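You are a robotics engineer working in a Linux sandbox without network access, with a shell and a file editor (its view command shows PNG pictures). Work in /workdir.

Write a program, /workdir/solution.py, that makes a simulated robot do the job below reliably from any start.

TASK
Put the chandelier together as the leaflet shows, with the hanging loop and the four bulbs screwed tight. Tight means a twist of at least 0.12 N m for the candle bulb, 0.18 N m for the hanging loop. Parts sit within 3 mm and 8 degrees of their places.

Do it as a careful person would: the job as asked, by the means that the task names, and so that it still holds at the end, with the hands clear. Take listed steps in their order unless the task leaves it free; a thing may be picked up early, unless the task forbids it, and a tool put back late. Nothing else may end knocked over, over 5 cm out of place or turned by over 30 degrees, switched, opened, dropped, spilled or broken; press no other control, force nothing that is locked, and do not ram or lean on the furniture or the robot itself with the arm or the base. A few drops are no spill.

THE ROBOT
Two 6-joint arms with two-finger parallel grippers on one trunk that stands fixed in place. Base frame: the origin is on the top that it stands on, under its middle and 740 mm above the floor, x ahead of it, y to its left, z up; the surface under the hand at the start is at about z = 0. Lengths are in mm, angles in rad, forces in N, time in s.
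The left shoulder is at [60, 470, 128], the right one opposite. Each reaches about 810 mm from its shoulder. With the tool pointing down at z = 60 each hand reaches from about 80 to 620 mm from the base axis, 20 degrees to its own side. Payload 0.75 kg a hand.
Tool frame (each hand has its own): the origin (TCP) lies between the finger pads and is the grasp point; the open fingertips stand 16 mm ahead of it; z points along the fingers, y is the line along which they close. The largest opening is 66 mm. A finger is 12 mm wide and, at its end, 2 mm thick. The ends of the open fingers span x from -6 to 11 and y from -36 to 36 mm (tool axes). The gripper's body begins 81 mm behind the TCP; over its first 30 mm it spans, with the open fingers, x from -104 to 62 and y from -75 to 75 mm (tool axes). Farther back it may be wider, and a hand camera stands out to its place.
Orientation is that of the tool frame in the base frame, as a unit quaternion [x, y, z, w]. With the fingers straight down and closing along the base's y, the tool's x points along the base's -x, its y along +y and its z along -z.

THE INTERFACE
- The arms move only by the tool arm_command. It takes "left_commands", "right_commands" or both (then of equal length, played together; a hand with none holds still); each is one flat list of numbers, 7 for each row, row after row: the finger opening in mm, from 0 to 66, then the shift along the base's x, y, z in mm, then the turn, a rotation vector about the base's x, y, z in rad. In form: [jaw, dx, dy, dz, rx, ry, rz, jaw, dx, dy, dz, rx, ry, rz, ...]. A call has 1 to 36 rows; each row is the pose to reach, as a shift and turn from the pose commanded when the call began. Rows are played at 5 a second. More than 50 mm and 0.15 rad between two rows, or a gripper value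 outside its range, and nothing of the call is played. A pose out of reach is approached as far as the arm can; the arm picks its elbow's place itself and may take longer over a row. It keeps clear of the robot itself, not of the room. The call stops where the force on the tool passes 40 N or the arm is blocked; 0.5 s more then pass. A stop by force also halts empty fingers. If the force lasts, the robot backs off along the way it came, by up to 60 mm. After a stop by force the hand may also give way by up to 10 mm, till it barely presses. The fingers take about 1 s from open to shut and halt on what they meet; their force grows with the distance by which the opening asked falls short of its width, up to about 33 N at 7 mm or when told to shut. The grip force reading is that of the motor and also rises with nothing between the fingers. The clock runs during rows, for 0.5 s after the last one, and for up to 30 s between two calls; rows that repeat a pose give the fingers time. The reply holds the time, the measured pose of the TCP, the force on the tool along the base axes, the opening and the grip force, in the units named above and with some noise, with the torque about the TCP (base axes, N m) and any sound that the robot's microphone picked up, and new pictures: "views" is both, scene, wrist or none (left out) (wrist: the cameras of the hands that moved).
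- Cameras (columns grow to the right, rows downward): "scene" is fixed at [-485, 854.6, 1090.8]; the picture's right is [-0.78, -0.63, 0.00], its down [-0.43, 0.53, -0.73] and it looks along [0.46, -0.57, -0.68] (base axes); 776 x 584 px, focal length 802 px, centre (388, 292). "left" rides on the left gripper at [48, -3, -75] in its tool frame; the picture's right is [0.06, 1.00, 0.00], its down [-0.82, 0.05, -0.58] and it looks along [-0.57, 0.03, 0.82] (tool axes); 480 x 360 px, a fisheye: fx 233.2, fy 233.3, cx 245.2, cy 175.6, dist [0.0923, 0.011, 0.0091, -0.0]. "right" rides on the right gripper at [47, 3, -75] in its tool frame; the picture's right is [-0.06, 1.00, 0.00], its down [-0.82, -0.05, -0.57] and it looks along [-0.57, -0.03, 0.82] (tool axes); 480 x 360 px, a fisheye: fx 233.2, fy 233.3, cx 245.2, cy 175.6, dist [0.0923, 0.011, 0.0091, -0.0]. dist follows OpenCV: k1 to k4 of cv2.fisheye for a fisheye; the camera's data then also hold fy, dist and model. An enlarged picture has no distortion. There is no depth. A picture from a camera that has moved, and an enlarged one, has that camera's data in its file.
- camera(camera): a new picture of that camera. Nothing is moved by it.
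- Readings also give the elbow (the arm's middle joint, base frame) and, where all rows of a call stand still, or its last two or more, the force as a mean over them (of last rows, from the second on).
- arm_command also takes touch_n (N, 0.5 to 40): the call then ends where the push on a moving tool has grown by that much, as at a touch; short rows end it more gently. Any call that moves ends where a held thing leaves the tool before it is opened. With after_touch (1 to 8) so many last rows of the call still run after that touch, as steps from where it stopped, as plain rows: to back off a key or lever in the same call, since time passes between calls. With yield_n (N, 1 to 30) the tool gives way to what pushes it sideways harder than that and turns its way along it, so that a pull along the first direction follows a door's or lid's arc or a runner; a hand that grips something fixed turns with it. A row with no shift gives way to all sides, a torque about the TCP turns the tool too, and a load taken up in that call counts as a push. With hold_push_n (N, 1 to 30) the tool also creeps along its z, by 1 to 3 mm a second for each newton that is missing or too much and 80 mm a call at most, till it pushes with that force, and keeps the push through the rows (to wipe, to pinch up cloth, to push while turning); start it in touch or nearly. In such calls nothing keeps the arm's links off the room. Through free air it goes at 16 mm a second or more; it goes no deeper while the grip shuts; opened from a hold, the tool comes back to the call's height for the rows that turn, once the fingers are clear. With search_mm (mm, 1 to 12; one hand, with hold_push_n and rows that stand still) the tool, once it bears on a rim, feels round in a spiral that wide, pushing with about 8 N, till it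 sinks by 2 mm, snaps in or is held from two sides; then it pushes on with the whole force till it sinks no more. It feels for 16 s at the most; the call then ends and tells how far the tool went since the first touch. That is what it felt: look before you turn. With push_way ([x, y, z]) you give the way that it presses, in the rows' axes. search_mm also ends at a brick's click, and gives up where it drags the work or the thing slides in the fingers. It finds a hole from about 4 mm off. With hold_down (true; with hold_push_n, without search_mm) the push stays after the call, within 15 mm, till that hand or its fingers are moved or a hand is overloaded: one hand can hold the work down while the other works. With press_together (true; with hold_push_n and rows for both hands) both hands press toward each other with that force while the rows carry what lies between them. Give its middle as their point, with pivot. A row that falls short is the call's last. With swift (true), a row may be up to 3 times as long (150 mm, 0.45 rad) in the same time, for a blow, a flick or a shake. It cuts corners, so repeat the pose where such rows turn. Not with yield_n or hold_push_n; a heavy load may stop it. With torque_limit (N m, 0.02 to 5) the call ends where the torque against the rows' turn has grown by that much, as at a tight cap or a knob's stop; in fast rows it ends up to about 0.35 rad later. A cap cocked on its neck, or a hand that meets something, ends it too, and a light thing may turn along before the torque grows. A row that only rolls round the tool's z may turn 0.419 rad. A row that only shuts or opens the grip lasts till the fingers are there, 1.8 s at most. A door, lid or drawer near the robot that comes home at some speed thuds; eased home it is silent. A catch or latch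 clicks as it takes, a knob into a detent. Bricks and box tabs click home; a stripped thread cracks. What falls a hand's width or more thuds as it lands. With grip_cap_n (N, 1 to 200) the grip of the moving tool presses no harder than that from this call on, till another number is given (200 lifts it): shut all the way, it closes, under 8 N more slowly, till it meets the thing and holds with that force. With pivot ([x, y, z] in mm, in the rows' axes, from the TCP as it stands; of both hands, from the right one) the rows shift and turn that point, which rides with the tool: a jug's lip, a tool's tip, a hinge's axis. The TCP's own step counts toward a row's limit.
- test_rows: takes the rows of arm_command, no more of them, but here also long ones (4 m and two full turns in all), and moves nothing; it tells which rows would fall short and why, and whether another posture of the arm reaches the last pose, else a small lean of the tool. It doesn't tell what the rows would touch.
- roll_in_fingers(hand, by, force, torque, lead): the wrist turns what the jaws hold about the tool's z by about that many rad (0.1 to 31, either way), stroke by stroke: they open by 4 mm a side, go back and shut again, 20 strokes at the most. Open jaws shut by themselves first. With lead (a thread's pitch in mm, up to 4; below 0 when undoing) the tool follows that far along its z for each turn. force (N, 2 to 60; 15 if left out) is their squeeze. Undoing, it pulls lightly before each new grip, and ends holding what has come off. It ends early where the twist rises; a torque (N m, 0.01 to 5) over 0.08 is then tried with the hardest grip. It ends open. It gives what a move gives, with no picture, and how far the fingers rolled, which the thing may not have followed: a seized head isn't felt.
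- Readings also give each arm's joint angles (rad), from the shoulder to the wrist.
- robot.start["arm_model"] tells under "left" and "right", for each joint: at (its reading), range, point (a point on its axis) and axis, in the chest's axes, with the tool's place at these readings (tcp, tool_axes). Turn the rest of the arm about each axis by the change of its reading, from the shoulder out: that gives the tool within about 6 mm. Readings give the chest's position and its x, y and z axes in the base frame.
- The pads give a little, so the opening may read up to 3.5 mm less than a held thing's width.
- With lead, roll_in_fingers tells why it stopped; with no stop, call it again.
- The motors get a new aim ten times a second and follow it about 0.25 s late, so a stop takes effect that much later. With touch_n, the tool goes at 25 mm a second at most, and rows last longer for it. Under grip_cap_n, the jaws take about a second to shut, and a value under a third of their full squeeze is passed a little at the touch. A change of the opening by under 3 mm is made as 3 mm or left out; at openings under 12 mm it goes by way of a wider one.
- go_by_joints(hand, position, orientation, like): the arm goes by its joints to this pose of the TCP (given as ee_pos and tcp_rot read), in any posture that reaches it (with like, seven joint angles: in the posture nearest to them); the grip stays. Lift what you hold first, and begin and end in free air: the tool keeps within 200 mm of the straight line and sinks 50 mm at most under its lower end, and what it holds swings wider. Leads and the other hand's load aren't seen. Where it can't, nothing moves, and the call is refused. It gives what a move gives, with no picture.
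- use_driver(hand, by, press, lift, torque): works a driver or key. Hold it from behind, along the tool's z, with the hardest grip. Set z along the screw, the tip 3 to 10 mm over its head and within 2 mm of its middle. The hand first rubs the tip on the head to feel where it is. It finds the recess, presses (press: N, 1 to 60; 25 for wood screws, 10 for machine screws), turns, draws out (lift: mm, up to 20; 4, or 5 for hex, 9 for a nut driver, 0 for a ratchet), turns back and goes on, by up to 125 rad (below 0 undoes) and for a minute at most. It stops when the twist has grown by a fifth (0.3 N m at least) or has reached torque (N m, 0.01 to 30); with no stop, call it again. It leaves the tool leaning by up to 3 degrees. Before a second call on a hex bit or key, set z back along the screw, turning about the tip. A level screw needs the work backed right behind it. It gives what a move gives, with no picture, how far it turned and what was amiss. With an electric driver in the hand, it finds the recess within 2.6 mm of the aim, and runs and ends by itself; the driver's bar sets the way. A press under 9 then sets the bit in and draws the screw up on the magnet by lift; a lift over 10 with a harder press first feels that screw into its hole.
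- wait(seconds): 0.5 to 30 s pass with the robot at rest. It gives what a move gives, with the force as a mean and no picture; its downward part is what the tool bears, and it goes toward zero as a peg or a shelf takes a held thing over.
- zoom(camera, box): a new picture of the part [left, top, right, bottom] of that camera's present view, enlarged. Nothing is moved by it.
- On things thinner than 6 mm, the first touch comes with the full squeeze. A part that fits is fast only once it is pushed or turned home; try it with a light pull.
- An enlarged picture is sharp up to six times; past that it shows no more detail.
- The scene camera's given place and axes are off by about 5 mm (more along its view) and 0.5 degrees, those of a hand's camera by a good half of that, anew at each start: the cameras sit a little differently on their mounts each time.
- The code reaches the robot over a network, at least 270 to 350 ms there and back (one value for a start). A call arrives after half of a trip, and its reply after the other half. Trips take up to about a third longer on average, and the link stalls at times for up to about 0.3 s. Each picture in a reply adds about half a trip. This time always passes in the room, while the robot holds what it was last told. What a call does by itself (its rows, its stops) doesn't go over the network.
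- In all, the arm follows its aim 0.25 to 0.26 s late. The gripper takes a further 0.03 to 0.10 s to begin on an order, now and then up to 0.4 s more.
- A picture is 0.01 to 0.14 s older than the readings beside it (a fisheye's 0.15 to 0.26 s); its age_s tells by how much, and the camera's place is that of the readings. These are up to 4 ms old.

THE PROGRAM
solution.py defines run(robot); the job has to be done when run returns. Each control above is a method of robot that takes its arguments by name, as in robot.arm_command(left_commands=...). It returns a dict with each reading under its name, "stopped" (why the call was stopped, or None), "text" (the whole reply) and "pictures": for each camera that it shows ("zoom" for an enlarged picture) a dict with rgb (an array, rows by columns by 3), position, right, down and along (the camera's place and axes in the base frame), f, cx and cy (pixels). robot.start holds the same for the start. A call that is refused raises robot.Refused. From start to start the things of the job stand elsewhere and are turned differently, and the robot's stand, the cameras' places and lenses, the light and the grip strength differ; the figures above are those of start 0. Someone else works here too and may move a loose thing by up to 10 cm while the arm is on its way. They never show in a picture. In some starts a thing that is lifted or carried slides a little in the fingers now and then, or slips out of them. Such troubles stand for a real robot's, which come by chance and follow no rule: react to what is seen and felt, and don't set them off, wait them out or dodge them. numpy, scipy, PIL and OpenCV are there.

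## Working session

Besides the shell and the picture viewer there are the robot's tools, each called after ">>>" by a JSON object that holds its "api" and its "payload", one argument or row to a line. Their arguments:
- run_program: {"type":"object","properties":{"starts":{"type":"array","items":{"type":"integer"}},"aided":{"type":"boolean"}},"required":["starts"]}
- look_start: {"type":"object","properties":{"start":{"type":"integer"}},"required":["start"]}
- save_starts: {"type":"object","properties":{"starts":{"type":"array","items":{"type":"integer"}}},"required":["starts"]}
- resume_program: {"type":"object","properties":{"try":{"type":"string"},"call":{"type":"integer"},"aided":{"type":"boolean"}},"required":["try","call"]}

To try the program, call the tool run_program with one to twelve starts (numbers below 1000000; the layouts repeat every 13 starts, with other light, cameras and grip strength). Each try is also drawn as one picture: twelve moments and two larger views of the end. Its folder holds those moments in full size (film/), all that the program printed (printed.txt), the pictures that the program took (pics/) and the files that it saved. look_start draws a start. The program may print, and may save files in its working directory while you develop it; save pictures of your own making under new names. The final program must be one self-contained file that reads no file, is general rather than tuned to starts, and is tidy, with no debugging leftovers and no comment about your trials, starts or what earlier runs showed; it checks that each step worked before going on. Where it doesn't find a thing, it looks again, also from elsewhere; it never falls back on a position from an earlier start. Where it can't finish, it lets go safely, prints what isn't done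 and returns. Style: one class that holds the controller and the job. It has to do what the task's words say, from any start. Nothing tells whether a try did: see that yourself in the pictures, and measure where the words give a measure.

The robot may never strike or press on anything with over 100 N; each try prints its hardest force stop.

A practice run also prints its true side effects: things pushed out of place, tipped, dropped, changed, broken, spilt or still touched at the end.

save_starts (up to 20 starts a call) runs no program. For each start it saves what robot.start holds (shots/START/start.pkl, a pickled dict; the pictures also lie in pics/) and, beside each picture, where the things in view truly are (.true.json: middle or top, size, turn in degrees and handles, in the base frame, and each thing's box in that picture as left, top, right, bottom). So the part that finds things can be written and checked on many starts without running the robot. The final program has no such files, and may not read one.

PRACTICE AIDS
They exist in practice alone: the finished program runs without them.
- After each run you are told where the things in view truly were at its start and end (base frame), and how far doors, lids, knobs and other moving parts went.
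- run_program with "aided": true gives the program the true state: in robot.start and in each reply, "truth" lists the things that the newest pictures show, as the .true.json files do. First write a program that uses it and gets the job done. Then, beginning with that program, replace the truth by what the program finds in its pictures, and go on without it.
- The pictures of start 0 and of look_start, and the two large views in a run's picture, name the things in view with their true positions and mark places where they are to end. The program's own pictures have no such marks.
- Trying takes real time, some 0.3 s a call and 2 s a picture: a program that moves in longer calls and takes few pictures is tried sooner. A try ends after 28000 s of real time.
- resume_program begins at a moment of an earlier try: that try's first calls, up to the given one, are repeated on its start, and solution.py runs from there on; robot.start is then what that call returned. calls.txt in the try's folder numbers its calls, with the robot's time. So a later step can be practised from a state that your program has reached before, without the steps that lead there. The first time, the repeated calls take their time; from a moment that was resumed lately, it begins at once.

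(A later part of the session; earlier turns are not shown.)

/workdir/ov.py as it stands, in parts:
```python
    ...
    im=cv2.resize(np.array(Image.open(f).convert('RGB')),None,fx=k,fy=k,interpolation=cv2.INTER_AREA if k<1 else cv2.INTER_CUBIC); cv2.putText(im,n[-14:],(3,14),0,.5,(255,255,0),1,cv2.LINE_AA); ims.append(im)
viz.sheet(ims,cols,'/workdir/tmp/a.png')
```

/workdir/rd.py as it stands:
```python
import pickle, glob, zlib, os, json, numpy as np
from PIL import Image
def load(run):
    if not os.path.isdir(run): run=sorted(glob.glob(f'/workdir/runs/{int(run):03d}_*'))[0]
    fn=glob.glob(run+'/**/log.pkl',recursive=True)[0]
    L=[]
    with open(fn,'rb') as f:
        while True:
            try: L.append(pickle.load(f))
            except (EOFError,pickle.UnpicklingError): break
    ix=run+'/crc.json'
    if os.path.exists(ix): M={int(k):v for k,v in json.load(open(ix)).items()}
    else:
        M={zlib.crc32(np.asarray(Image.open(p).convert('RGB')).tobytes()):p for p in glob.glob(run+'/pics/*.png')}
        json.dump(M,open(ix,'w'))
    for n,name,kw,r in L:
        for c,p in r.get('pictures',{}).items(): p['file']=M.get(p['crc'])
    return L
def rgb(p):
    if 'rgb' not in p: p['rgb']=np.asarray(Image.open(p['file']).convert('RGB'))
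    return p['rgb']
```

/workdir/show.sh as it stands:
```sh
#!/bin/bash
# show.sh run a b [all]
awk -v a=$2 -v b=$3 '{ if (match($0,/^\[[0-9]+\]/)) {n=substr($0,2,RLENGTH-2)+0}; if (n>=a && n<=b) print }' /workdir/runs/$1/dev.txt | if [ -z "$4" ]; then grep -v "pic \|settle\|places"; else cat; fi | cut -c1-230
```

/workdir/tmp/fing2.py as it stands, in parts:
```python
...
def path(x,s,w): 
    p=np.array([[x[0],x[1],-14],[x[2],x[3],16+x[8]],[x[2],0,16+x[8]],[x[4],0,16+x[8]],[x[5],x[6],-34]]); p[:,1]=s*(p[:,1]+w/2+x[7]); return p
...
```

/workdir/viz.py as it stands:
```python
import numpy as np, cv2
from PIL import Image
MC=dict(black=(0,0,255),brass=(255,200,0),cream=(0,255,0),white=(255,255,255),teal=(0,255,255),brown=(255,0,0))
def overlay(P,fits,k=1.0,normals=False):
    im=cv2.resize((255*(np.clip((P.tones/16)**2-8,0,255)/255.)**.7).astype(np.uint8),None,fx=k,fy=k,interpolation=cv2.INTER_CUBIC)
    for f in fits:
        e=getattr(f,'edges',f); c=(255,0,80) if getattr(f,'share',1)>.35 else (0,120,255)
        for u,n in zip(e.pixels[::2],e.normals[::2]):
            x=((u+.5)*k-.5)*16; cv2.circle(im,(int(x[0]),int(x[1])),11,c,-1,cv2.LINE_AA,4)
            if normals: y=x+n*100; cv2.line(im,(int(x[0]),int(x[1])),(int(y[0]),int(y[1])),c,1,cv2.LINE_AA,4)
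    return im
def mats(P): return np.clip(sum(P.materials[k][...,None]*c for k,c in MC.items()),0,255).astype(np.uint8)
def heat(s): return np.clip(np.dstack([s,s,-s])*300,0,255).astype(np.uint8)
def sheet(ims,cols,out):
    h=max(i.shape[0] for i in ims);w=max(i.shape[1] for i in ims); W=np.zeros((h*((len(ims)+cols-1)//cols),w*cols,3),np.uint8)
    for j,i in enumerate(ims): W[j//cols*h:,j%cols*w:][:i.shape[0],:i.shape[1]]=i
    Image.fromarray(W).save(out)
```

```bash
cd /workdir && python3 calls.py /workdir/runs/036_start155 77 80 t | cut -c1-420; echo ......; python3 calls.py /workdir/runs/036_start155 152 166 t | cut -c1-420; cat calls.py
```

```text
77 arm_co r 8 [ 0.   -0.21 -0.44 24.57  0.    0.   -0.  ] -> [170.1, -267.8, 46.8] [ 1.71 -0.1   2.61 -0.93  1.02  2.43] [-0.4, 4.4, -2.3] 
clock: 252.7
left_ee_pos: [256.9, 422.0, 241.5]
left_tcp_rot: [0.013, 0.999, -0.034, -0.002]
left_contact_force: [-0.8, 0.8, -0.6]
left_moment: [0.01, 0.03, 0.0]
left_gripper_width: 65.9
left_grasp_force: 0.1
left_joint angles: [0.173, -0.522, 0.0, 2.016, 0.068, 1.642, 0.15]
left_elbow: [-37.0, 486.9, 417.9]
right_ee_pos: [170.1, -267.8, 46.8]
right_tcp_rot: [0.027, 0.927, 0.008, 0.373]
right_contact_force: [-0.4, 4.4, -2.3]
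right_moment: [0.04, -0.04, -0.12]
right_gripper_width: 25.1
right_grasp_force: 15.9
right_joint angles: [1.707, -0.105, 0.0, 2.613, -0.932, 1.021, 2.431]
right_elbow: [55.9, -442.9, 433.1]
right joints allow a turn about the tool's z of: [0.524, -3.84]
chest position: [0.1, -0.1, 127.9]
chest axes: [[1.0, 0.0, 0.0], [0.0, 1.0, 0.0], [0.0, 0.0, 1.0]]
78 arm_co r 36 [  0.   213.04 -57.53 105.44  -0.03   1.6    0.02] -> [370.0, -320.5, 180.5] [0.37 0.46 1.27 0.17 2.19 0.48] [-10.0, -2.6, -3.0] 
clock: 260.0
left_ee_pos: [256.9, 422.0, 241.5]
left_tcp_rot: [0.013, 0.999, -0.034, -0.002]
left_contact_force: [-0.2, -0.2, 0.7]
left_moment: [0.02, 0.02, 0.02]
left_gripper_width: 65.9
left_grasp_force: 0.0
left_joint angles: [0.173, -0.522, 0.0, 2.016, 0.068, 1.642, 0.15]
left_elbow: [-37.0, 486.9, 417.9]
right_ee_pos: [370.0, -320.5, 180.5]
right_tcp_rot: [0.035, 0.921, -0.083, -0.38]
right_contact_force: [-10.0, -2.6, -3.0]
right_moment: [-0.09, -0.21, -0.09]
right_gripper_width: 25.1
right_grasp_force: 15.8
right_joint angles: [0.368, 0.464, 0.0, 1.272, 0.169, 2.187, 0.485]
right_elbow: [235.0, -402.1, 369.1]
right hand out of reach, approached as far as the arm can: row 31 (row 31: joint 5 at its end (1 is at the shoulder); short by 6.0 mm and 0.052 rad)
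right joints allow a turn about the tool's z of: [2.443, -3.491]
chest position: [0.1, -0.1, 127.9]
chest axes: [[1.0, 0.0, 0.0], [0.0, 1.0, 0.0], [0.0, 0.0, 1.0]]
79 arm_co r 34 [   0.   -199.19   54.04 -137.7     0.14   -1.53    0.07] -> [372.0, -320.4, 179.3] [0.37 0.47 1.26 0.17 2.19 0.48] [-9.4, -2.4, -2.0] 
clock: 261.1
left_ee_pos: [256.9, 422.0, 241.5]
left_tcp_rot: [0.013, 0.999, -0.034, -0.002]
left_contact_force: [-0.2, -0.2, 0.6]
left_moment: [-0.01, -0.01, 0.01]
left_gripper_width: 65.9
left_grasp_force: 0.0
left_joint angles: [0.173, -0.522, 0.0, 2.016, 0.068, 1.642, 0.15]
left_elbow: [-37.0, 486.9, 417.9]
right_ee_pos: [372.0, -320.4, 179.3]
right_tcp_rot: [0.035, 0.921, -0.082, -0.38]
right_contact_force: [-9.4, -2.4, -2.0]
right_moment: [-0.05, -0.14, -0.08]
right_gripper_width: 25.1
right_grasp_force: 15.7
right_joint angles: [0.368, 0.473, 0.0, 1.264, 0.169, 2.189, 0.483]
right_elbow: [236.9, -402.2, 368.1]
right hand out of reach, approached as far as the arm can: row 1 (row 1: joint 5 at its end (1 is at the shoulder); short by 4.0 mm and 0.0 rad)
right joints allow a turn about the tool's z of: [2.443, -3.491]
chest position: [0.1, -0.1, 127.9]
chest axes: [[1.0, 0.0, 0.0], [0.0, 1.0, 0.0], [0.0, 0.0, 1.0]]
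80 wait {'seconds': 0.5}
clock: 262.5
left_ee_pos: [256.9, 422.0, 241.5]
left_tcp_rot: [0.013, 0.999, -0.034, -0.002]
left_contact_force: [-0.3, 0.0, 0.5]
left_mean force: [-0.09, 0.18, -0.15]
left_moment: [0.01, 0.03, -0.02]
left_gripper_width: 65.9
left_grasp_force: 0.0
left_joint angles: [0.173, -0.522, 0.0, 2.016, 0.068, 1.642, 0.15]
left_elbow: [-37.0, 486.9, 417.9]
right_ee_pos: [372.2, -320.4, 179.3]
right_tcp_rot: [0.035, 0.921, -0.082, -0.38]
right_contact_force: [-7.7, -3.0, -1.6]
right_mean force: [-9.41, -2.64, -2.05]
right_moment: [-0.07, -0.14, -0.08]
right_gripper_width: 25.1
right_grasp_force: 15.9
right_joint angles: [0.368, 0.473, 0.0, 1.264, 0.169, 2.189, 0.483]
right_elbow: [236.9, -402.2, 368.1]
chest position: [0.1, -0.1, 127.9]
chest axes: [[1.0, 0.0, 0.0], [0.0, 1.0, 0.0], [0.0, 0.0, 1.0]]
......
152 test_rows {'right_commands': [0.0, -25.281033145743493, -38.49216668304756, 76.05485510307955, 0.1925989994547729, -1.1725544034272977, -1.320312732523647, 0.0, -25.175934720581523, -36.945892961115575, -14.548194902098942, 0.1935920353243536, -1.1721933752506908, -1.3148810514218996]}
every row is in reach
153 arm_co r 36 [  0.   -26.95 -41.94 213.46   0.16  -1.17  -1.31] -> [79.8, -151.7, 269.0] [ 1.77  0.22  1.35 -0.53  2.19  1.74] [0.1, 0.7, 0.9] 
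clock: 485.3
left_ee_pos: [-39.7, 358.7, 123.6]
left_tcp_rot: [0.494, 0.867, -0.035, 0.057]
left_contact_force: [-2.6, 0.1, -0.2]
left_moment: [0.03, -0.05, 0.04]
left_gripper_width: 65.9
left_grasp_force: 0.0
left_joint angles: [2.478, -0.7, 0.0, 2.522, -0.136, 1.302, 1.478]
left_elbow: [177.0, 560.9, 395.9]
right_ee_pos: [79.8, -151.7, 269.0]
right_tcp_rot: [0.07, 0.921, -0.24, 0.298]
right_contact_force: [0.1, 0.7, 0.9]
right_moment: [0.07, 0.17, 0.17]
right_gripper_width: 55.2
right_grasp_force: 22.0
right_joint angles: [1.768, 0.218, 0.0, 1.346, -0.527, 2.19, 1.744]
right_elbow: [36.0, -349.2, 408.0]
right hand out of reach, approached as far as the arm can: row 29 (row 29: joint 5 at its end (1 is at the shoulder); short by 4.0 mm and 0.105 rad)
right joints allow a turn about the tool's z of: [1.222, -4.712]
chest position: [0.1, -0.1, 127.9]
chest axes: [[1.0, 0.0, 0.0], [0.0, 1.0, 0.0], [0.0, 0.0, 1.0]]
154 arm_co r 32 [   0.     17.84   32.1  -215.06    0.19    0.76    0.95] -> [79.9, -151.8, 268.7] [ 1.77  0.22  1.35 -0.53  2.19  1.75] [-0.2, 2.3, 1.5] 
clock: 486.5
left_ee_pos: [-39.7, 358.7, 123.6]
left_tcp_rot: [0.494, 0.867, -0.035, 0.057]
left_contact_force: [-2.6, 0.6, 0.0]
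left_moment: [0.03, -0.02, 0.04]
left_gripper_width: 65.9
left_grasp_force: 0.1
left_joint angles: [2.478, -0.7, 0.0, 2.522, -0.136, 1.302, 1.478]
left_elbow: [177.0, 560.9, 395.9]
right_ee_pos: [79.9, -151.8, 268.7]
right_tcp_rot: [0.072, 0.921, -0.24, 0.298]
right_contact_force: [-0.2, 2.3, 1.5]
right_moment: [-0.07, 0.07, 0.01]
right_gripper_width: 55.2
right_grasp_force: 22.0
right_joint angles: [1.768, 0.218, 0.0, 1.346, -0.527, 2.19, 1.749]
right_elbow: [36.0, -349.2, 408.0]
right hand out of reach, approached as far as the arm can: row 1 (row 1: joint 5 at its end (1 is at the shoulder); short by 4.0 mm and 0.017 rad)
right joints allow a turn about the tool's z of: [1.222, -4.712]
chest position: [0.1, -0.1, 127.9]
chest axes: [[1.0, 0.0, 0.0], [0.0, 1.0, 0.0], [0.0, 0.0, 1.0]]
155 wait {'seconds': 0.5}
clock: 487.9
left_ee_pos: [-39.7, 358.7, 123.6]
left_tcp_rot: [0.494, 0.867, -0.035, 0.057]
left_contact_force: [-2.9, 0.4, 0.7]
left_mean force: [-2.55, -0.21, 0.26]
left_moment: [0.0, -0.04, 0.07]
left_gripper_width: 65.9
left_grasp_force: 0.0
left_joint angles: [2.478, -0.702, 0.0, 2.522, -0.136, 1.302, 1.478]
left_elbow: [177.0, 560.9, 395.9]
right_ee_pos: [79.9, -151.9, 268.6]
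right_tcp_rot: [0.071, 0.921, -0.241, 0.299]
right_contact_force: [-0.5, 1.3, 0.8]
right_mean force: [0.02, 1.89, 1.18]
right_moment: [-0.05, 0.11, 0.02]
right_gripper_width: 55.2
right_grasp_force: 22.1
right_joint angles: [1.768, 0.218, 0.0, 1.347, -0.527, 2.19, 1.749]
right_elbow: [36.0, -349.2, 408.0]
chest position: [0.1, -0.1, 127.9]
chest axes: [[1.0, 0.0, 0.0], [0.0, 1.0, 0.0], [0.0, 0.0, 1.0]]
156 arm_co l 9 [66.   -3.6   7.91 40.74  0.    0.   -0.01] -> [-42.3, 367.2, 162.6] [ 2.53 -0.74  2.41 -0.13  1.46  1.5 ] [1.4, 3.7, -3.3] 
clock: 490.6
left_ee_pos: [-42.3, 367.2, 162.6]
left_tcp_rot: [0.499, 0.864, -0.033, 0.055]
left_contact_force: [1.4, 3.7, -3.3]
left_moment: [-0.11, 0.05, 0.04]
left_gripper_width: 65.9
left_grasp_force: 0.1
left_joint angles: [2.532, -0.74, 0.0, 2.409, -0.129, 1.463, 1.497]
left_elbow: [190.1, 561.1, 390.1]
right_ee_pos: [79.9, -151.9, 268.2]
right_tcp_rot: [0.072, 0.92, -0.242, 0.299]
right_contact_force: [-0.9, 0.2, 0.2]
right_moment: [-0.1, 0.14, 0.05]
right_gripper_width: 55.2
right_grasp_force: 22.3
right_joint angles: [1.768, 0.22, 0.0, 1.347, -0.527, 2.19, 1.749]
right_elbow: [36.0, -349.2, 408.0]
left joints allow a turn about the tool's z of: [4.538, -1.571]
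chest position: [0.1, -0.1, 127.9]
chest axes: [[1.0, 0.0, 0.0], [0.0, 1.0, 0.0], [0.0, 0.0, 1.0]]
157 arm_co r 34 [   0.    178.76 -279.53  -28.39    0.47    0.59    0.12] -> [80.0, -152.0, 268.2] [ 1.77  0.22  1.35 -0.53  2.19  1.75] [-0.2, -0.3, -1.2] 
clock: 491.9
left_ee_pos: [-42.4, 367.1, 162.7]
left_tcp_rot: [0.499, 0.864, -0.032, 0.056]
left_contact_force: [1.5, 2.6, -2.6]
left_moment: [-0.05, 0.07, -0.01]
left_gripper_width: 65.9
left_grasp_force: 0.0
left_joint angles: [2.532, -0.74, 0.0, 2.407, -0.129, 1.463, 1.497]
left_elbow: [190.1, 561.1, 390.1]
right_ee_pos: [80.0, -152.0, 268.2]
right_tcp_rot: [0.072, 0.92, -0.241, 0.3]
right_contact_force: [-0.2, -0.3, -1.2]
right_moment: [0.11, 0.11, 0.07]
right_gripper_width: 55.2
right_grasp_force: 22.6
right_joint angles: [1.768, 0.22, 0.0, 1.347, -0.529, 2.19, 1.749]
right_elbow: [36.0, -349.2, 408.0]
right hand out of reach, approached as far as the arm can: row 1 (row 1: joint 5 at its end (1 is at the shoulder); short by 14.0 mm and 0.0 rad)
right joints allow a turn about the tool's z of: [1.222, -4.712]
chest position: [0.1, -0.1, 127.9]
chest axes: [[1.0, 0.0, 0.0], [0.0, 1.0, 0.0], [0.0, 0.0, 1.0]]
158 arm_co r 4 [ 0.   -0.17 -0.   -0.07  0.    0.   -0.  ] -> [80.1, -152.0, 268.1] [ 1.77  0.22  1.35 -0.53  2.19  1.75] [0.8, -1.9, -0.5] 
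clock: 493.5
left_ee_pos: [-42.5, 367.0, 162.9]
left_tcp_rot: [0.499, 0.864, -0.033, 0.055]
left_contact_force: [1.3, 3.1, -2.5]
left_moment: [-0.06, 0.04, 0.01]
left_gripper_width: 65.9
left_grasp_force: 0.1
left_joint angles: [2.531, -0.74, 0.0, 2.407, -0.129, 1.463, 1.497]
left_elbow: [190.1, 561.1, 390.1]
right_ee_pos: [80.1, -152.0, 268.1]
right_tcp_rot: [0.071, 0.92, -0.241, 0.3]
right_contact_force: [0.8, -1.9, -0.5]
right_moment: [0.01, 0.05, 0.06]
right_gripper_width: 55.2
right_grasp_force: 22.5
right_joint angles: [1.768, 0.22, 0.0, 1.349, -0.529, 2.19, 1.749]
right_elbow: [36.0, -349.2, 408.0]
right joints allow a turn about the tool's z of: [1.222, -4.712]
chest position: [0.1, -0.1, 127.9]
chest axes: [[1.0, 0.0, 0.0], [0.0, 1.0, 0.0], [0.0, 0.0, 1.0]]
159 arm_co r 36 [   0.      4.84   -5.71 -172.66    0.31    0.7     0.62] -> [80.1, -152.0, 268.0] [ 1.77  0.22  1.35 -0.53  2.19  1.75] [0.1, -1.0, -0.1] 
clock: 494.8
left_ee_pos: [-42.5, 366.9, 163.0]
left_tcp_rot: [0.499, 0.864, -0.033, 0.055]
left_contact_force: [0.9, 2.9, -1.8]
left_moment: [-0.04, 0.06, 0.04]
left_gripper_width: 65.9
left_grasp_force: 0.0
left_joint angles: [2.531, -0.738, 0.0, 2.405, -0.129, 1.463, 1.497]
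left_elbow: [190.1, 561.1, 390.1]
right_ee_pos: [80.1, -152.0, 268.0]
right_tcp_rot: [0.071, 0.92, -0.242, 0.3]
right_contact_force: [0.1, -1.0, -0.1]
right_moment: [0.12, 0.08, 0.07]
right_gripper_width: 55.2
right_grasp_force: 22.3
right_joint angles: [1.768, 0.22, 0.0, 1.349, -0.529, 2.19, 1.749]
right_elbow: [36.0, -349.2, 408.0]
right hand out of reach, approached as far as the arm can: row 1 (row 1: joint 5 at its end (1 is at the shoulder); short by 15.0 mm and 0.0 rad)
right joints allow a turn about the tool's z of: [1.222, -4.712]
chest position: [0.1, -0.1, 127.9]
chest axes: [[1.0, 0.0, 0.0], [0.0, 1.0, 0.0], [0.0, 0.0, 1.0]]
160 arm_co r 4 [ 0.    0.   -0.01  0.06  0.    0.   -0.  ] -> [80.1, -152.0, 268.0] [ 1.77  0.22  1.35 -0.53  2.19  1.75] [-0.1, -0.5, -0.9] 
clock: 496.5
left_ee_pos: [-42.7, 367.0, 163.1]
left_tcp_rot: [0.498, 0.865, -0.033, 0.055]
left_contact_force: [0.8, 2.6, -2.0]
left_mean force: [0.98, 2.25, -2.16]
left_moment: [-0.06, 0.02, 0.01]
left_gripper_width: 65.9
left_grasp_force: 0.1
left_joint angles: [2.531, -0.738, 0.0, 2.405, -0.129, 1.463, 1.497]
left_elbow: [189.0, 561.3, 390.0]
right_ee_pos: [80.1, -152.0, 268.0]
right_tcp_rot: [0.071, 0.92, -0.242, 0.3]
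right_contact_force: [-0.1, -0.5, -0.9]
right_mean force: [-0.41, -0.27, -0.95]
right_moment: [0.06, 0.08, 0.06]
right_gripper_width: 55.2
right_grasp_force: 22.6
right_joint angles: [1.768, 0.22, 0.0, 1.349, -0.529, 2.192, 1.749]
right_elbow: [36.0, -349.2, 408.0]
right joints allow a turn about the tool's z of: [1.222, -4.712]
chest position: [0.1, -0.1, 127.9]
chest axes: [[1.0, 0.0, 0.0], [0.0, 1.0, 0.0], [0.0, 0.0, 1.0]]
161 test_rows {'right_commands': [0.0, -77.27756740024932, -62.91051715104513, -207.3627518114981, 0.875456901549893, 0.0121082732034672, -1.528054493816513, 0.0, -77.46047544662386, -62.70379129509129, -227.68276762471447, 0.8744369999283248, 0.012512979371603398, -1.5272127100334323, 0.0, -77.64593818273616, -62.553287352452145, -248.03113514128967, 0.8733205474077863, 0.012889235595462456, -1.5264373465894583]}
right hand would fall short: row 1, 2, 3 (row 1: joint 6 at its end (1 is at the shoulder); short by 67.0 mm and 0.506 rad; another posture of the arm reaches the last pose)
162 test_rows {'right_commands': [0.0, -79.79658087533136, -72.22391540443627, -207.27323787512154, 1.060103737425615, 0.1408789204609763, -1.5285137699438403, 0.0, -79.23919834394718, -68.01648904366718, -227.63238584440558, 1.0591318616307976, 0.1412152342642108, -1.5275623422349958, 0.0, -78.66889450837397, -63.86937837701268, -248.01968120045137, 1.0580890705521735, 0.14151049715409114, -1.5267068083376552]}
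right hand would fall short: row 1, 2, 3 (row 1: joint 6 at its end (1 is at the shoulder); short by 70.0 mm and 0.576 rad; another posture of the arm reaches the last pose)
163 test_rows {'right_commands': [0.0, -78.53224012806055, -64.2749361546231, -207.38534927053854, 0.09833638376494798, 0.6040508643665362, 1.7901520587236281, 0.0, -78.85388993164412, -64.03273277806932, -227.86082108643257, 0.09818153807969641, 0.6052272283245418, 1.791183483381024, 0.0, -79.1542764051903, -63.85054159167896, -248.37256216777456, 0.09810095528903334, 0.6064039890455336, 1.792104302329991]}
every row is in reach
164 arm_co r 36 [ 66.   -76.86 -69.63 -43.73   0.1    0.6    1.78] -> [80.4, -151.9, 268.0] [ 1.77  0.22  1.35 -0.53  2.19  1.75] [-0.5, 1.2, -0.4] 
clock: 499.4
left_ee_pos: [-42.8, 366.9, 163.4]
left_tcp_rot: [0.498, 0.865, -0.034, 0.055]
left_contact_force: [0.3, 1.9, -1.7]
left_moment: [-0.06, 0.03, 0.01]
left_gripper_width: 65.9
left_grasp_force: 0.0
left_joint angles: [2.531, -0.738, 0.0, 2.405, -0.129, 1.463, 1.497]
left_elbow: [189.0, 561.3, 390.0]
right_ee_pos: [80.4, -151.9, 268.0]
right_tcp_rot: [0.072, 0.92, -0.242, 0.301]
right_contact_force: [-0.5, 1.2, -0.4]
right_moment: [-0.09, 0.03, -0.1]
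right_gripper_width: 65.9
right_grasp_force: 0.0
right_joint angles: [1.768, 0.22, 0.0, 1.349, -0.531, 2.19, 1.749]
right_elbow: [36.0, -349.2, 408.0]
right hand out of reach, approached as far as the arm can: row 1 (row 1: joint 5 at its end (1 is at the shoulder); short by 14.0 mm and 0.0 rad)
right joints allow a turn about the tool's z of: [1.222, -4.712]
chest position: [0.1, -0.1, 127.9]
chest axes: [[1.0, 0.0, 0.0], [0.0, 1.0, 0.0], [0.0, 0.0, 1.0]]
heard: thud, thud
165 arm_co r 4 [66.   -0.31 -0.27 -0.02 -0.    0.   -0.  ] -> [80.4, -152.0, 268.1] [ 1.77  0.22  1.35 -0.53  2.19  1.75] [-0.3, 3.3, 0.6] 
clock: 501.1
left_ee_pos: [-42.9, 366.8, 163.5]
left_tcp_rot: [0.498, 0.865, -0.034, 0.055]
left_contact_force: [1.0, 2.0, -1.8]
left_moment: [-0.02, 0.04, -0.01]
left_gripper_width: 65.9
left_grasp_force: 0.1
left_joint angles: [2.531, -0.738, 0.0, 2.403, -0.129, 1.463, 1.497]
left_elbow: [189.0, 561.3, 390.0]
right_ee_pos: [80.4, -152.0, 268.1]
right_tcp_rot: [0.071, 0.92, -0.241, 0.301]
right_contact_force: [-0.3, 3.3, 0.6]
right_moment: [-0.04, 0.03, -0.05]
right_gripper_width: 65.9
right_grasp_force: 0.0
right_joint angles: [1.768, 0.22, 0.0, 1.349, -0.532, 2.19, 1.749]
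right_elbow: [36.0, -349.2, 408.0]
right joints allow a turn about the tool's z of: [1.222, -4.712]
chest position: [0.1, -0.1, 127.9]
chest axes: [[1.0, 0.0, 0.0], [0.0, 1.0, 0.0], [0.0, 0.0, 1.0]]
166 wait {'seconds': 0.5}
clock: 502.5
left_ee_pos: [-42.9, 366.8, 163.6]
left_tcp_rot: [0.498, 0.865, -0.034, 0.055]
left_contact_force: [0.7, 1.5, -1.3]
left_mean force: [0.99, 1.73, -1.19]
left_moment: [-0.05, 0.0, 0.05]
left_gripper_width: 65.9
left_grasp_force: 0.0
left_joint angles: [2.531, -0.738, 0.0, 2.403, -0.129, 1.463, 1.497]
left_elbow: [189.0, 561.3, 390.0]
right_ee_pos: [80.4, -152.1, 268.1]
right_tcp_rot: [0.071, 0.92, -0.241, 0.301]
right_contact_force: [0.2, 2.8, -0.2]
right_mean force: [-0.93, 2.71, 0.6]
right_moment: [-0.01, 0.03, -0.06]
right_gripper_width: 65.9
right_grasp_force: 0.0
right_joint angles: [1.768, 0.22, 0.0, 1.349, -0.532, 2.19, 1.749]
right_elbow: [36.0, -349.2, 408.0]
chest position: [0.1, -0.1, 127.9]
chest axes: [[1.0, 0.0, 0.0], [0.0, 1.0, 0.0], [0.0, 0.0, 1.0]]
import sys,rd,numpy as np
np.set_printoptions(suppress=True,linewidth=200,precision=2)
L=rd.load(sys.argv[1]); a,b=int(sys.argv[2]),int(sys.argv[3]); txt=len(sys.argv)>4
for n,name,kw,r in L:
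    if a<=n<=b and name!='note':
        h=[k[:-9] for k in kw if k.endswith('_commands')] or [kw.get('hand') or kw.get('camera')]; h=h[0]
        rows=np.reshape(kw.get(f'{h}_commands',np.zeros(7)),(-1,7))
        if f'{h}_ee_pos' in r: print(n,name[:6],h[0],len(rows),rows[-1],'->',r[h+'_ee_pos'],np.array(r[h+'_joint angles'])[[0,1,3,4,5,6]],r[h+'_contact_force'],r['stopped'] or '')
        else: print(n,name,kw)
        if txt: print(r['text'])
```

View /workdir/runs/036_start155/film.png

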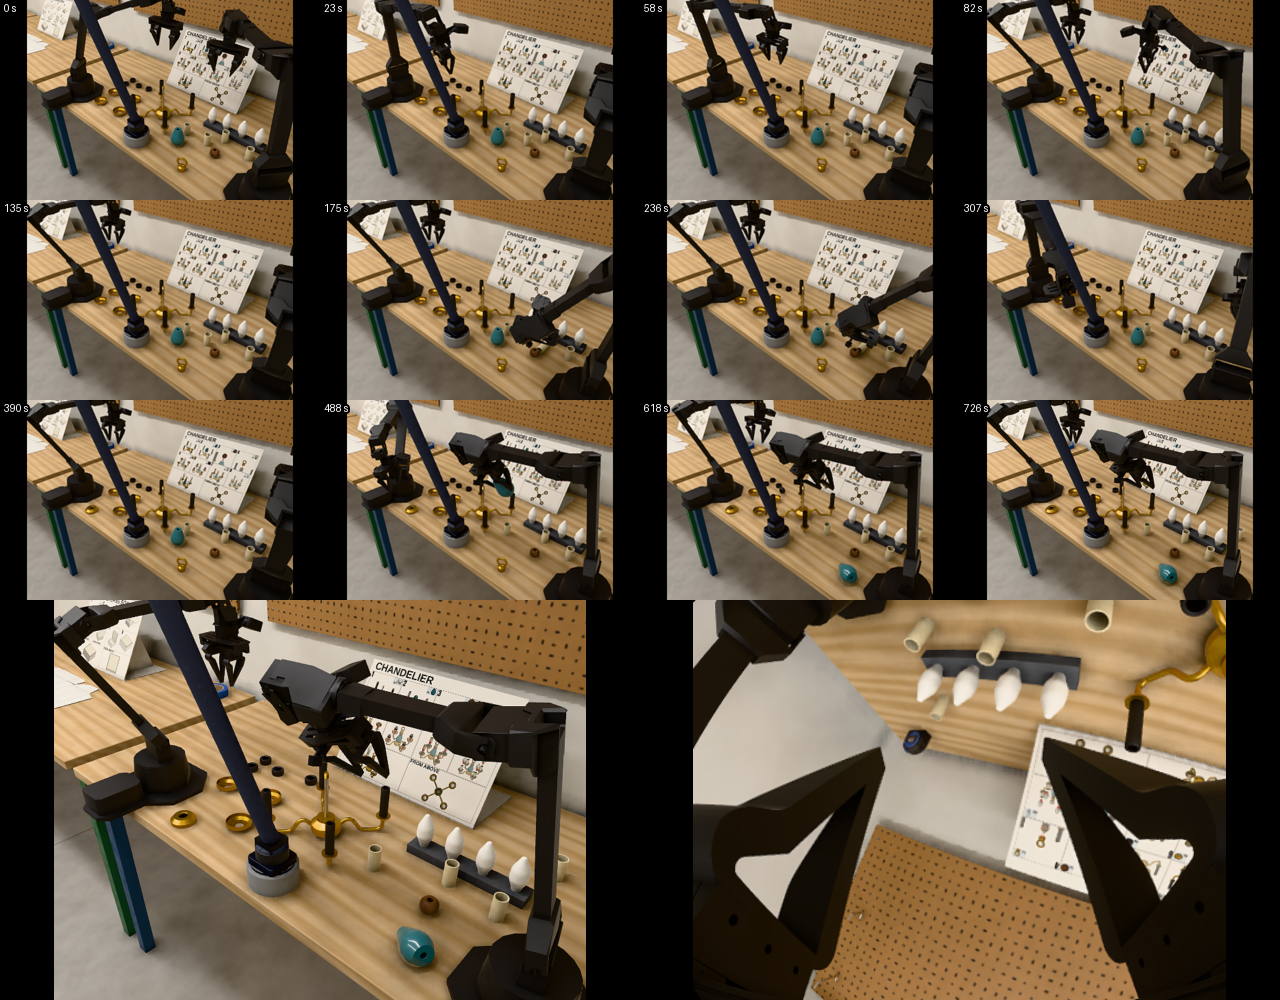

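```bash
cd /workdir && cat > tmp/oor.py <<'E'
import sys; sys.path.insert(0,'/workdir')
import rd,numpy as np,glob
np.set_printoptions(suppress=True,linewidth=220,precision=2)
for d in sorted(sum([glob.glob(f'/workdir/runs/{a}*') for a in sys.argv[1:]],[])):
    try: L=rd.load(d)
    except Exception as e: print(d,e); continue
    for n,name,kw,r in L:
        if name=='arm_command' and ('out of reach' in r['text'] or 'passed its limit' in r['text'] or 'blocked' in r['text']):
            h='left' if 'left_commands' in kw else 'right'; rows=np.reshape(kw[h+'_commands'],(-1,7))
            t=[l for l in r['text'].split('\n') if 'out of reach' in l or 'stopped' in l][0]
            print(d[-12:],n,h[0],len(rows),r[h+'_ee_pos'],np.array(r[h+'_joint angles'])[[0,1,3,4,5,6]],t.replace('hand out of reach, approached as far as the arm can:','').replace('(1 is at the shoulder)','')[:150])
E
python3 tmp/oor.py 036_start154 036_start157; python3 tmp/oor.py 036_start155 | head -4; ./show.sh 036_start157 424 436 all; grep "STOPPED" -B8 runs/036_start154/dev.txt | grep -v "pic " | cut -c1-200
```

```text
036_start154 480 r 14 [134.3, -212.2, 91.8] [ 0.78 -0.08  2.35  0.78  1.21  0.86] stopped in row 7 (right hand): the force on the tool passed its limit at 45 N (the readings are from after the stop); the commanded pose is now the me
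036_start154 1529 r 5 [382.0, -359.0, 39.8] [-0.18  0.41  2.11  1.03  1.33 -2.48] stopped in row 3 (right hand): the force on the tool passed its limit at 45 N (the readings are from after the stop); the commanded pose is now the me
036_start154 1632 r 5 [385.3, -364.4, 37.4] [-0.11  0.29  2.12  0.87  1.15  0.83] stopped in row 4 (right hand): the force on the tool passed its limit at 42 N (the readings are from after the stop); the commanded pose is now the me
036_start157 265 r 36 [33.9, -162.8, 325.7] [ 1.83  0.08  1.21 -0.34  2.19  0.87] right  row 29 (row 29: joint 5 at its end ; short by 2.0 mm and 0.052 rad)
036_start157 266 r 33 [35.1, -162.6, 326.5] [ 1.83  0.08  1.21 -0.35  2.19  0.88] right  row 1 (row 1: joint 5 at its end ; short by 4.0 mm and 0.052 rad)
036_start157 432 r 4 [62.8, -282.7, 24.5] [ 2.32  0.22  2.51 -0.74  1.28  2.83] right  row 1 (row 1: the arm would meet the robot's body; short by 4.0 mm and 0.0 rad)
036_start157 475 r 4 [63.4, -282.7, 24.6] [ 2.29  0.18  2.52 -0.73  1.25  2.8 ] right  row 1 (row 1: the arm would meet the robot's body; short by 4.0 mm and 0.0 rad)
036_start157 476 r 4 [63.4, -282.9, 24.4] [ 2.29  0.18  2.52 -0.72  1.25  2.8 ] right  row 1 (row 1: the arm would meet the robot's body; short by 4.0 mm and 0.0 rad)
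036_start157 515 r 4 [67.8, -289.2, 26.2] [ 1.78 -0.31  2.66 -0.31  0.83 -1.15] right  row 1 (row 1: the arm would meet the robot's body; short by 3.0 mm and 0.0 rad)
036_start157 552 r 4 [74.0, -288.6, 27.4] [ 1.79 -0.29  2.65 -0.36  0.85  2.05] right  row 1 (row 1: the arm would meet the robot's body; short by 4.0 mm and 0.0 rad)
036_start157 585 r 7 [64.5, -286.3, 33.0] [ 2.25  0.07  2.54 -0.68  1.23  2.72] right  row 4 (row 4: the arm would meet the robot's body; short by 6.0 mm and 0.0 rad)
036_start155 78 r 36 [370.0, -320.5, 180.5] [0.37 0.46 1.27 0.17 2.19 0.48] right  row 31 (row 31: joint 5 at its end ; short by 6.0 mm and 0.052 rad)
036_start155 79 r 34 [372.0, -320.4, 179.3] [0.37 0.47 1.26 0.17 2.19 0.48] right  row 1 (row 1: joint 5 at its end ; short by 4.0 mm and 0.0 rad)
036_start155 110 l 9 [49.7, 316.4, 69.8] [ 2.41  0.41  2.38 -0.57  1.73  2.89] left  row 1 (row 1: the arm would meet the robot's body; short by 8.0 mm and 0.0 rad)
036_start155 111 l 4 [49.8, 316.5, 69.9] [ 2.41  0.41  2.38 -0.57  1.73  2.89] left  row 1 (row 1: the arm would meet the robot's body; short by 4.0 mm and 0.0 rad)
[424]     pic 144 r loop:0.88 bead:0.93 sleeve:0.90
[424]   examined (array([  65.1, -301.6,   16.3]), 'tilt 1.57 hd 177') up 0.51 lying 48 57 46 78 51 42 64 70 56 87 42 24 | up 0.36 lying 30 34 42 84 0 0 32 43 48 90 37 0
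[424]  searched, missing []
[425]  pick bead right [  79.  -302.2] lean 1.0 hd 357 cost 25.95
[428]     pic 145 r frame:0.44 bulb:0.19 bulb:0.19 bulb:0.05 vase:0.58 loop:1.00 bead:0.89 sleeve:0.10 sleeve:0.90 sleeve:0.60 sleeve:0.79
[429]     pic 146 r bulb:0.30 bulb:0.19 bulb:0.07 vase:0.54 bead:0.86 sleeve:0.07 sleeve:0.87 sleeve:0.79
[429]    look True bead at [  -7.5 -242.8   17. ] tilt [-57.2   2.9]  frame [178.2  27.6] -0.6 F [0.0, -0.5, -1.9]
[430]    settle 2 n 1 err [ 0.  -0.5 -0.8] 0.003
[433] SETBACK in step : the right arm was stopped: out of reach
[433]  recover
[436]  inspect
[436]   park right
[468]   examined None up 0.00 lying 0 0 0 0 0 0 0 0 0 0 0 0 | up 0.00 lying 0 0 0 0 0 0 0 0 0 0 0 0
[468]  searched, missing ['sleeve']
[475]  pick vase right [  60.5 -191.9] lean -0.75 hd -27 cost 27.44
[478]    look True vase at [ -36.8 -133.3   33.3] tilt [ 48.9 -24.8]  frame [185.9  29.9] 0.1 F [0.7, 0.3, 0.6]
[479]    settle 2 n 1 err [ 0.9  0.  -1.5] 0.004
[480]   STOPPED stopped in row 7 (right hand): the force on the tool passed its limit at 45 N (the readings are from after the
--
[1519]   examined None up 0.05 lying 0 0 0 0 0 0 0 0 0 0 0 0 | up 0.00 lying 0 0 4 0 0 9 24 0 4 0 0 9
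[1519]  searched, missing ['sleeve']
[1520]  pick bead right [ 374.2 -347. ] lean 1.0 hd 99 cost 23.7
[1524]    look True bead at [  99.  -287.7   15.7] tilt [  8.9 -56.6]  frame [186.2  28.5] 0.0 F [-1.9, 0.5, 0.5]
[1525]    settle 2 n 1 err [-0.3 -0.2 -0.6] 0.004
[1529]   STOPPED stopped in row 3 (right hand): the force on the tool passed its limit at 45 N (the readings are from after the
--
[1623]   examined None up 0.00 lying 21 23 11 0 0 0 22 21 11 0 0 0 | up 0.00 lying 0 0 4 0 0 0 0 0 5 0 0 0
[1623]  searched, missing ['sleeve']
[1624]  pick bead right [ 375. -347.] lean -0.75 hd -81 cost 25.1
[1627]    look True bead at [ 100.3 -287.5   15.8] tilt [  9.2 -56.5]  frame [186.2  28.5] 0.0 F [-1.5, -0.3, -1.8]
[1629]    settle 2 n 2 err [ 0.8 -0.8 -0.9] 0.021
[1632]   STOPPED stopped in row 4 (right hand): the force on the tool passed its limit at 42 N (the readings are from after the
```

```bash
cd /workdir && for x in "154 94 98" "154 707 711" "157 74 78" "156 172 176" "156 397 401" "157 626 636" "154 399 403"; do set -- $x; ./show.sh 036_start$1 $2 $3 all | grep "pic \|examine " | cut -c1-150; echo; done
```

```text
[95]     pic 31 r sleeve:0.19
[98]     pic 32 r bulb:0.98 sleeve:0.03

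[708]     pic 260 r vase:0.57 loop:0.27 bead:0.46
[711]     pic 261 r bulb:0.60 bulb:0.32 bulb:0.56 bulb:0.00 loop:0.42 bead:0.62 sleeve:0.64
[711]   examine sleeve [ 361.5 -372.3   13. ] axis [ 5.  -8.7  0. ]

[75]     pic 28 r bulb:0.00 bulb:0.65 bulb:0.71 bulb:0.52 vase:0.89 sleeve:0.36 sleeve:0.65 sleeve:0.29 sleeve:0.56
[78]     pic 29 r bulb:0.82 bulb:0.88 bulb:0.82 sleeve:0.21 sleeve:0.61 sleeve:0.83

[173]     pic 51 r frame:0.70 vase:0.00 sleeve:0.97
[176]     pic 52 r frame:0.66 vase:0.87 sleeve:0.85

[398]     pic 111 r bulb:0.46 bead:0.91 sleeve:0.19
[401]     pic 112 r bulb:0.48 bulb:0.84 bead:0.75 sleeve:0.01

[626]     pic 190 r frame:0.72 bulb:0.95 bulb:1.00 bulb:1.00 sleeve:0.47 sleeve:0.85 sleeve:0.72
[626]   examine bulb [ 305.2 -179.1    8.4] axis [ 4.9 -8.5  2.2]
[628]     pic 191 r bulb:0.81 bulb:0.31 bulb:0.64
[630]     pic 192 r bulb:1.00 bulb:0.43 bulb:1.00 sleeve:0.00
[634]     pic 193 r frame:0.52 bulb:0.78 bulb:0.34 bulb:0.41 dish:0.71 dish:0.80 dish:0.58 dish:0.63 bead:0.67 collar:0.66 collar:0.58 collar:0.62 sle
[635]     pic 194 r bulb:0.16 bulb:0.32

[400]     pic 147 r frame:0.64 vase:0.45 bead:0.66
[403]     pic 148 r frame:0.10 bulb:0.59 bulb:0.05 vase:0.58 bead:0.75 sleeve:0.85 sleeve:0.88
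```

```bash
cd /workdir && python3 - <<'E'
import viz,numpy as np,cv2
from PIL import Image
ims=[]
for st,n in [(154,31),(154,32),(154,260),(154,261),(157,28),(157,29),(156,51),(156,111),(156,112),(157,191),(157,194),(154,147)]:
    im=cv2.resize(np.array(Image.open(f'runs/036_start{st}/ov/{n:03d}.jpg')),(440,440)); cv2.putText(im,f'{st}/{n}',(3,14),0,.5,(255,255,0),1,cv2.LINE_AA); ims.append(im)
viz.sheet(ims,4,'tmp/a.png')
E
```

```text
(no output)
```

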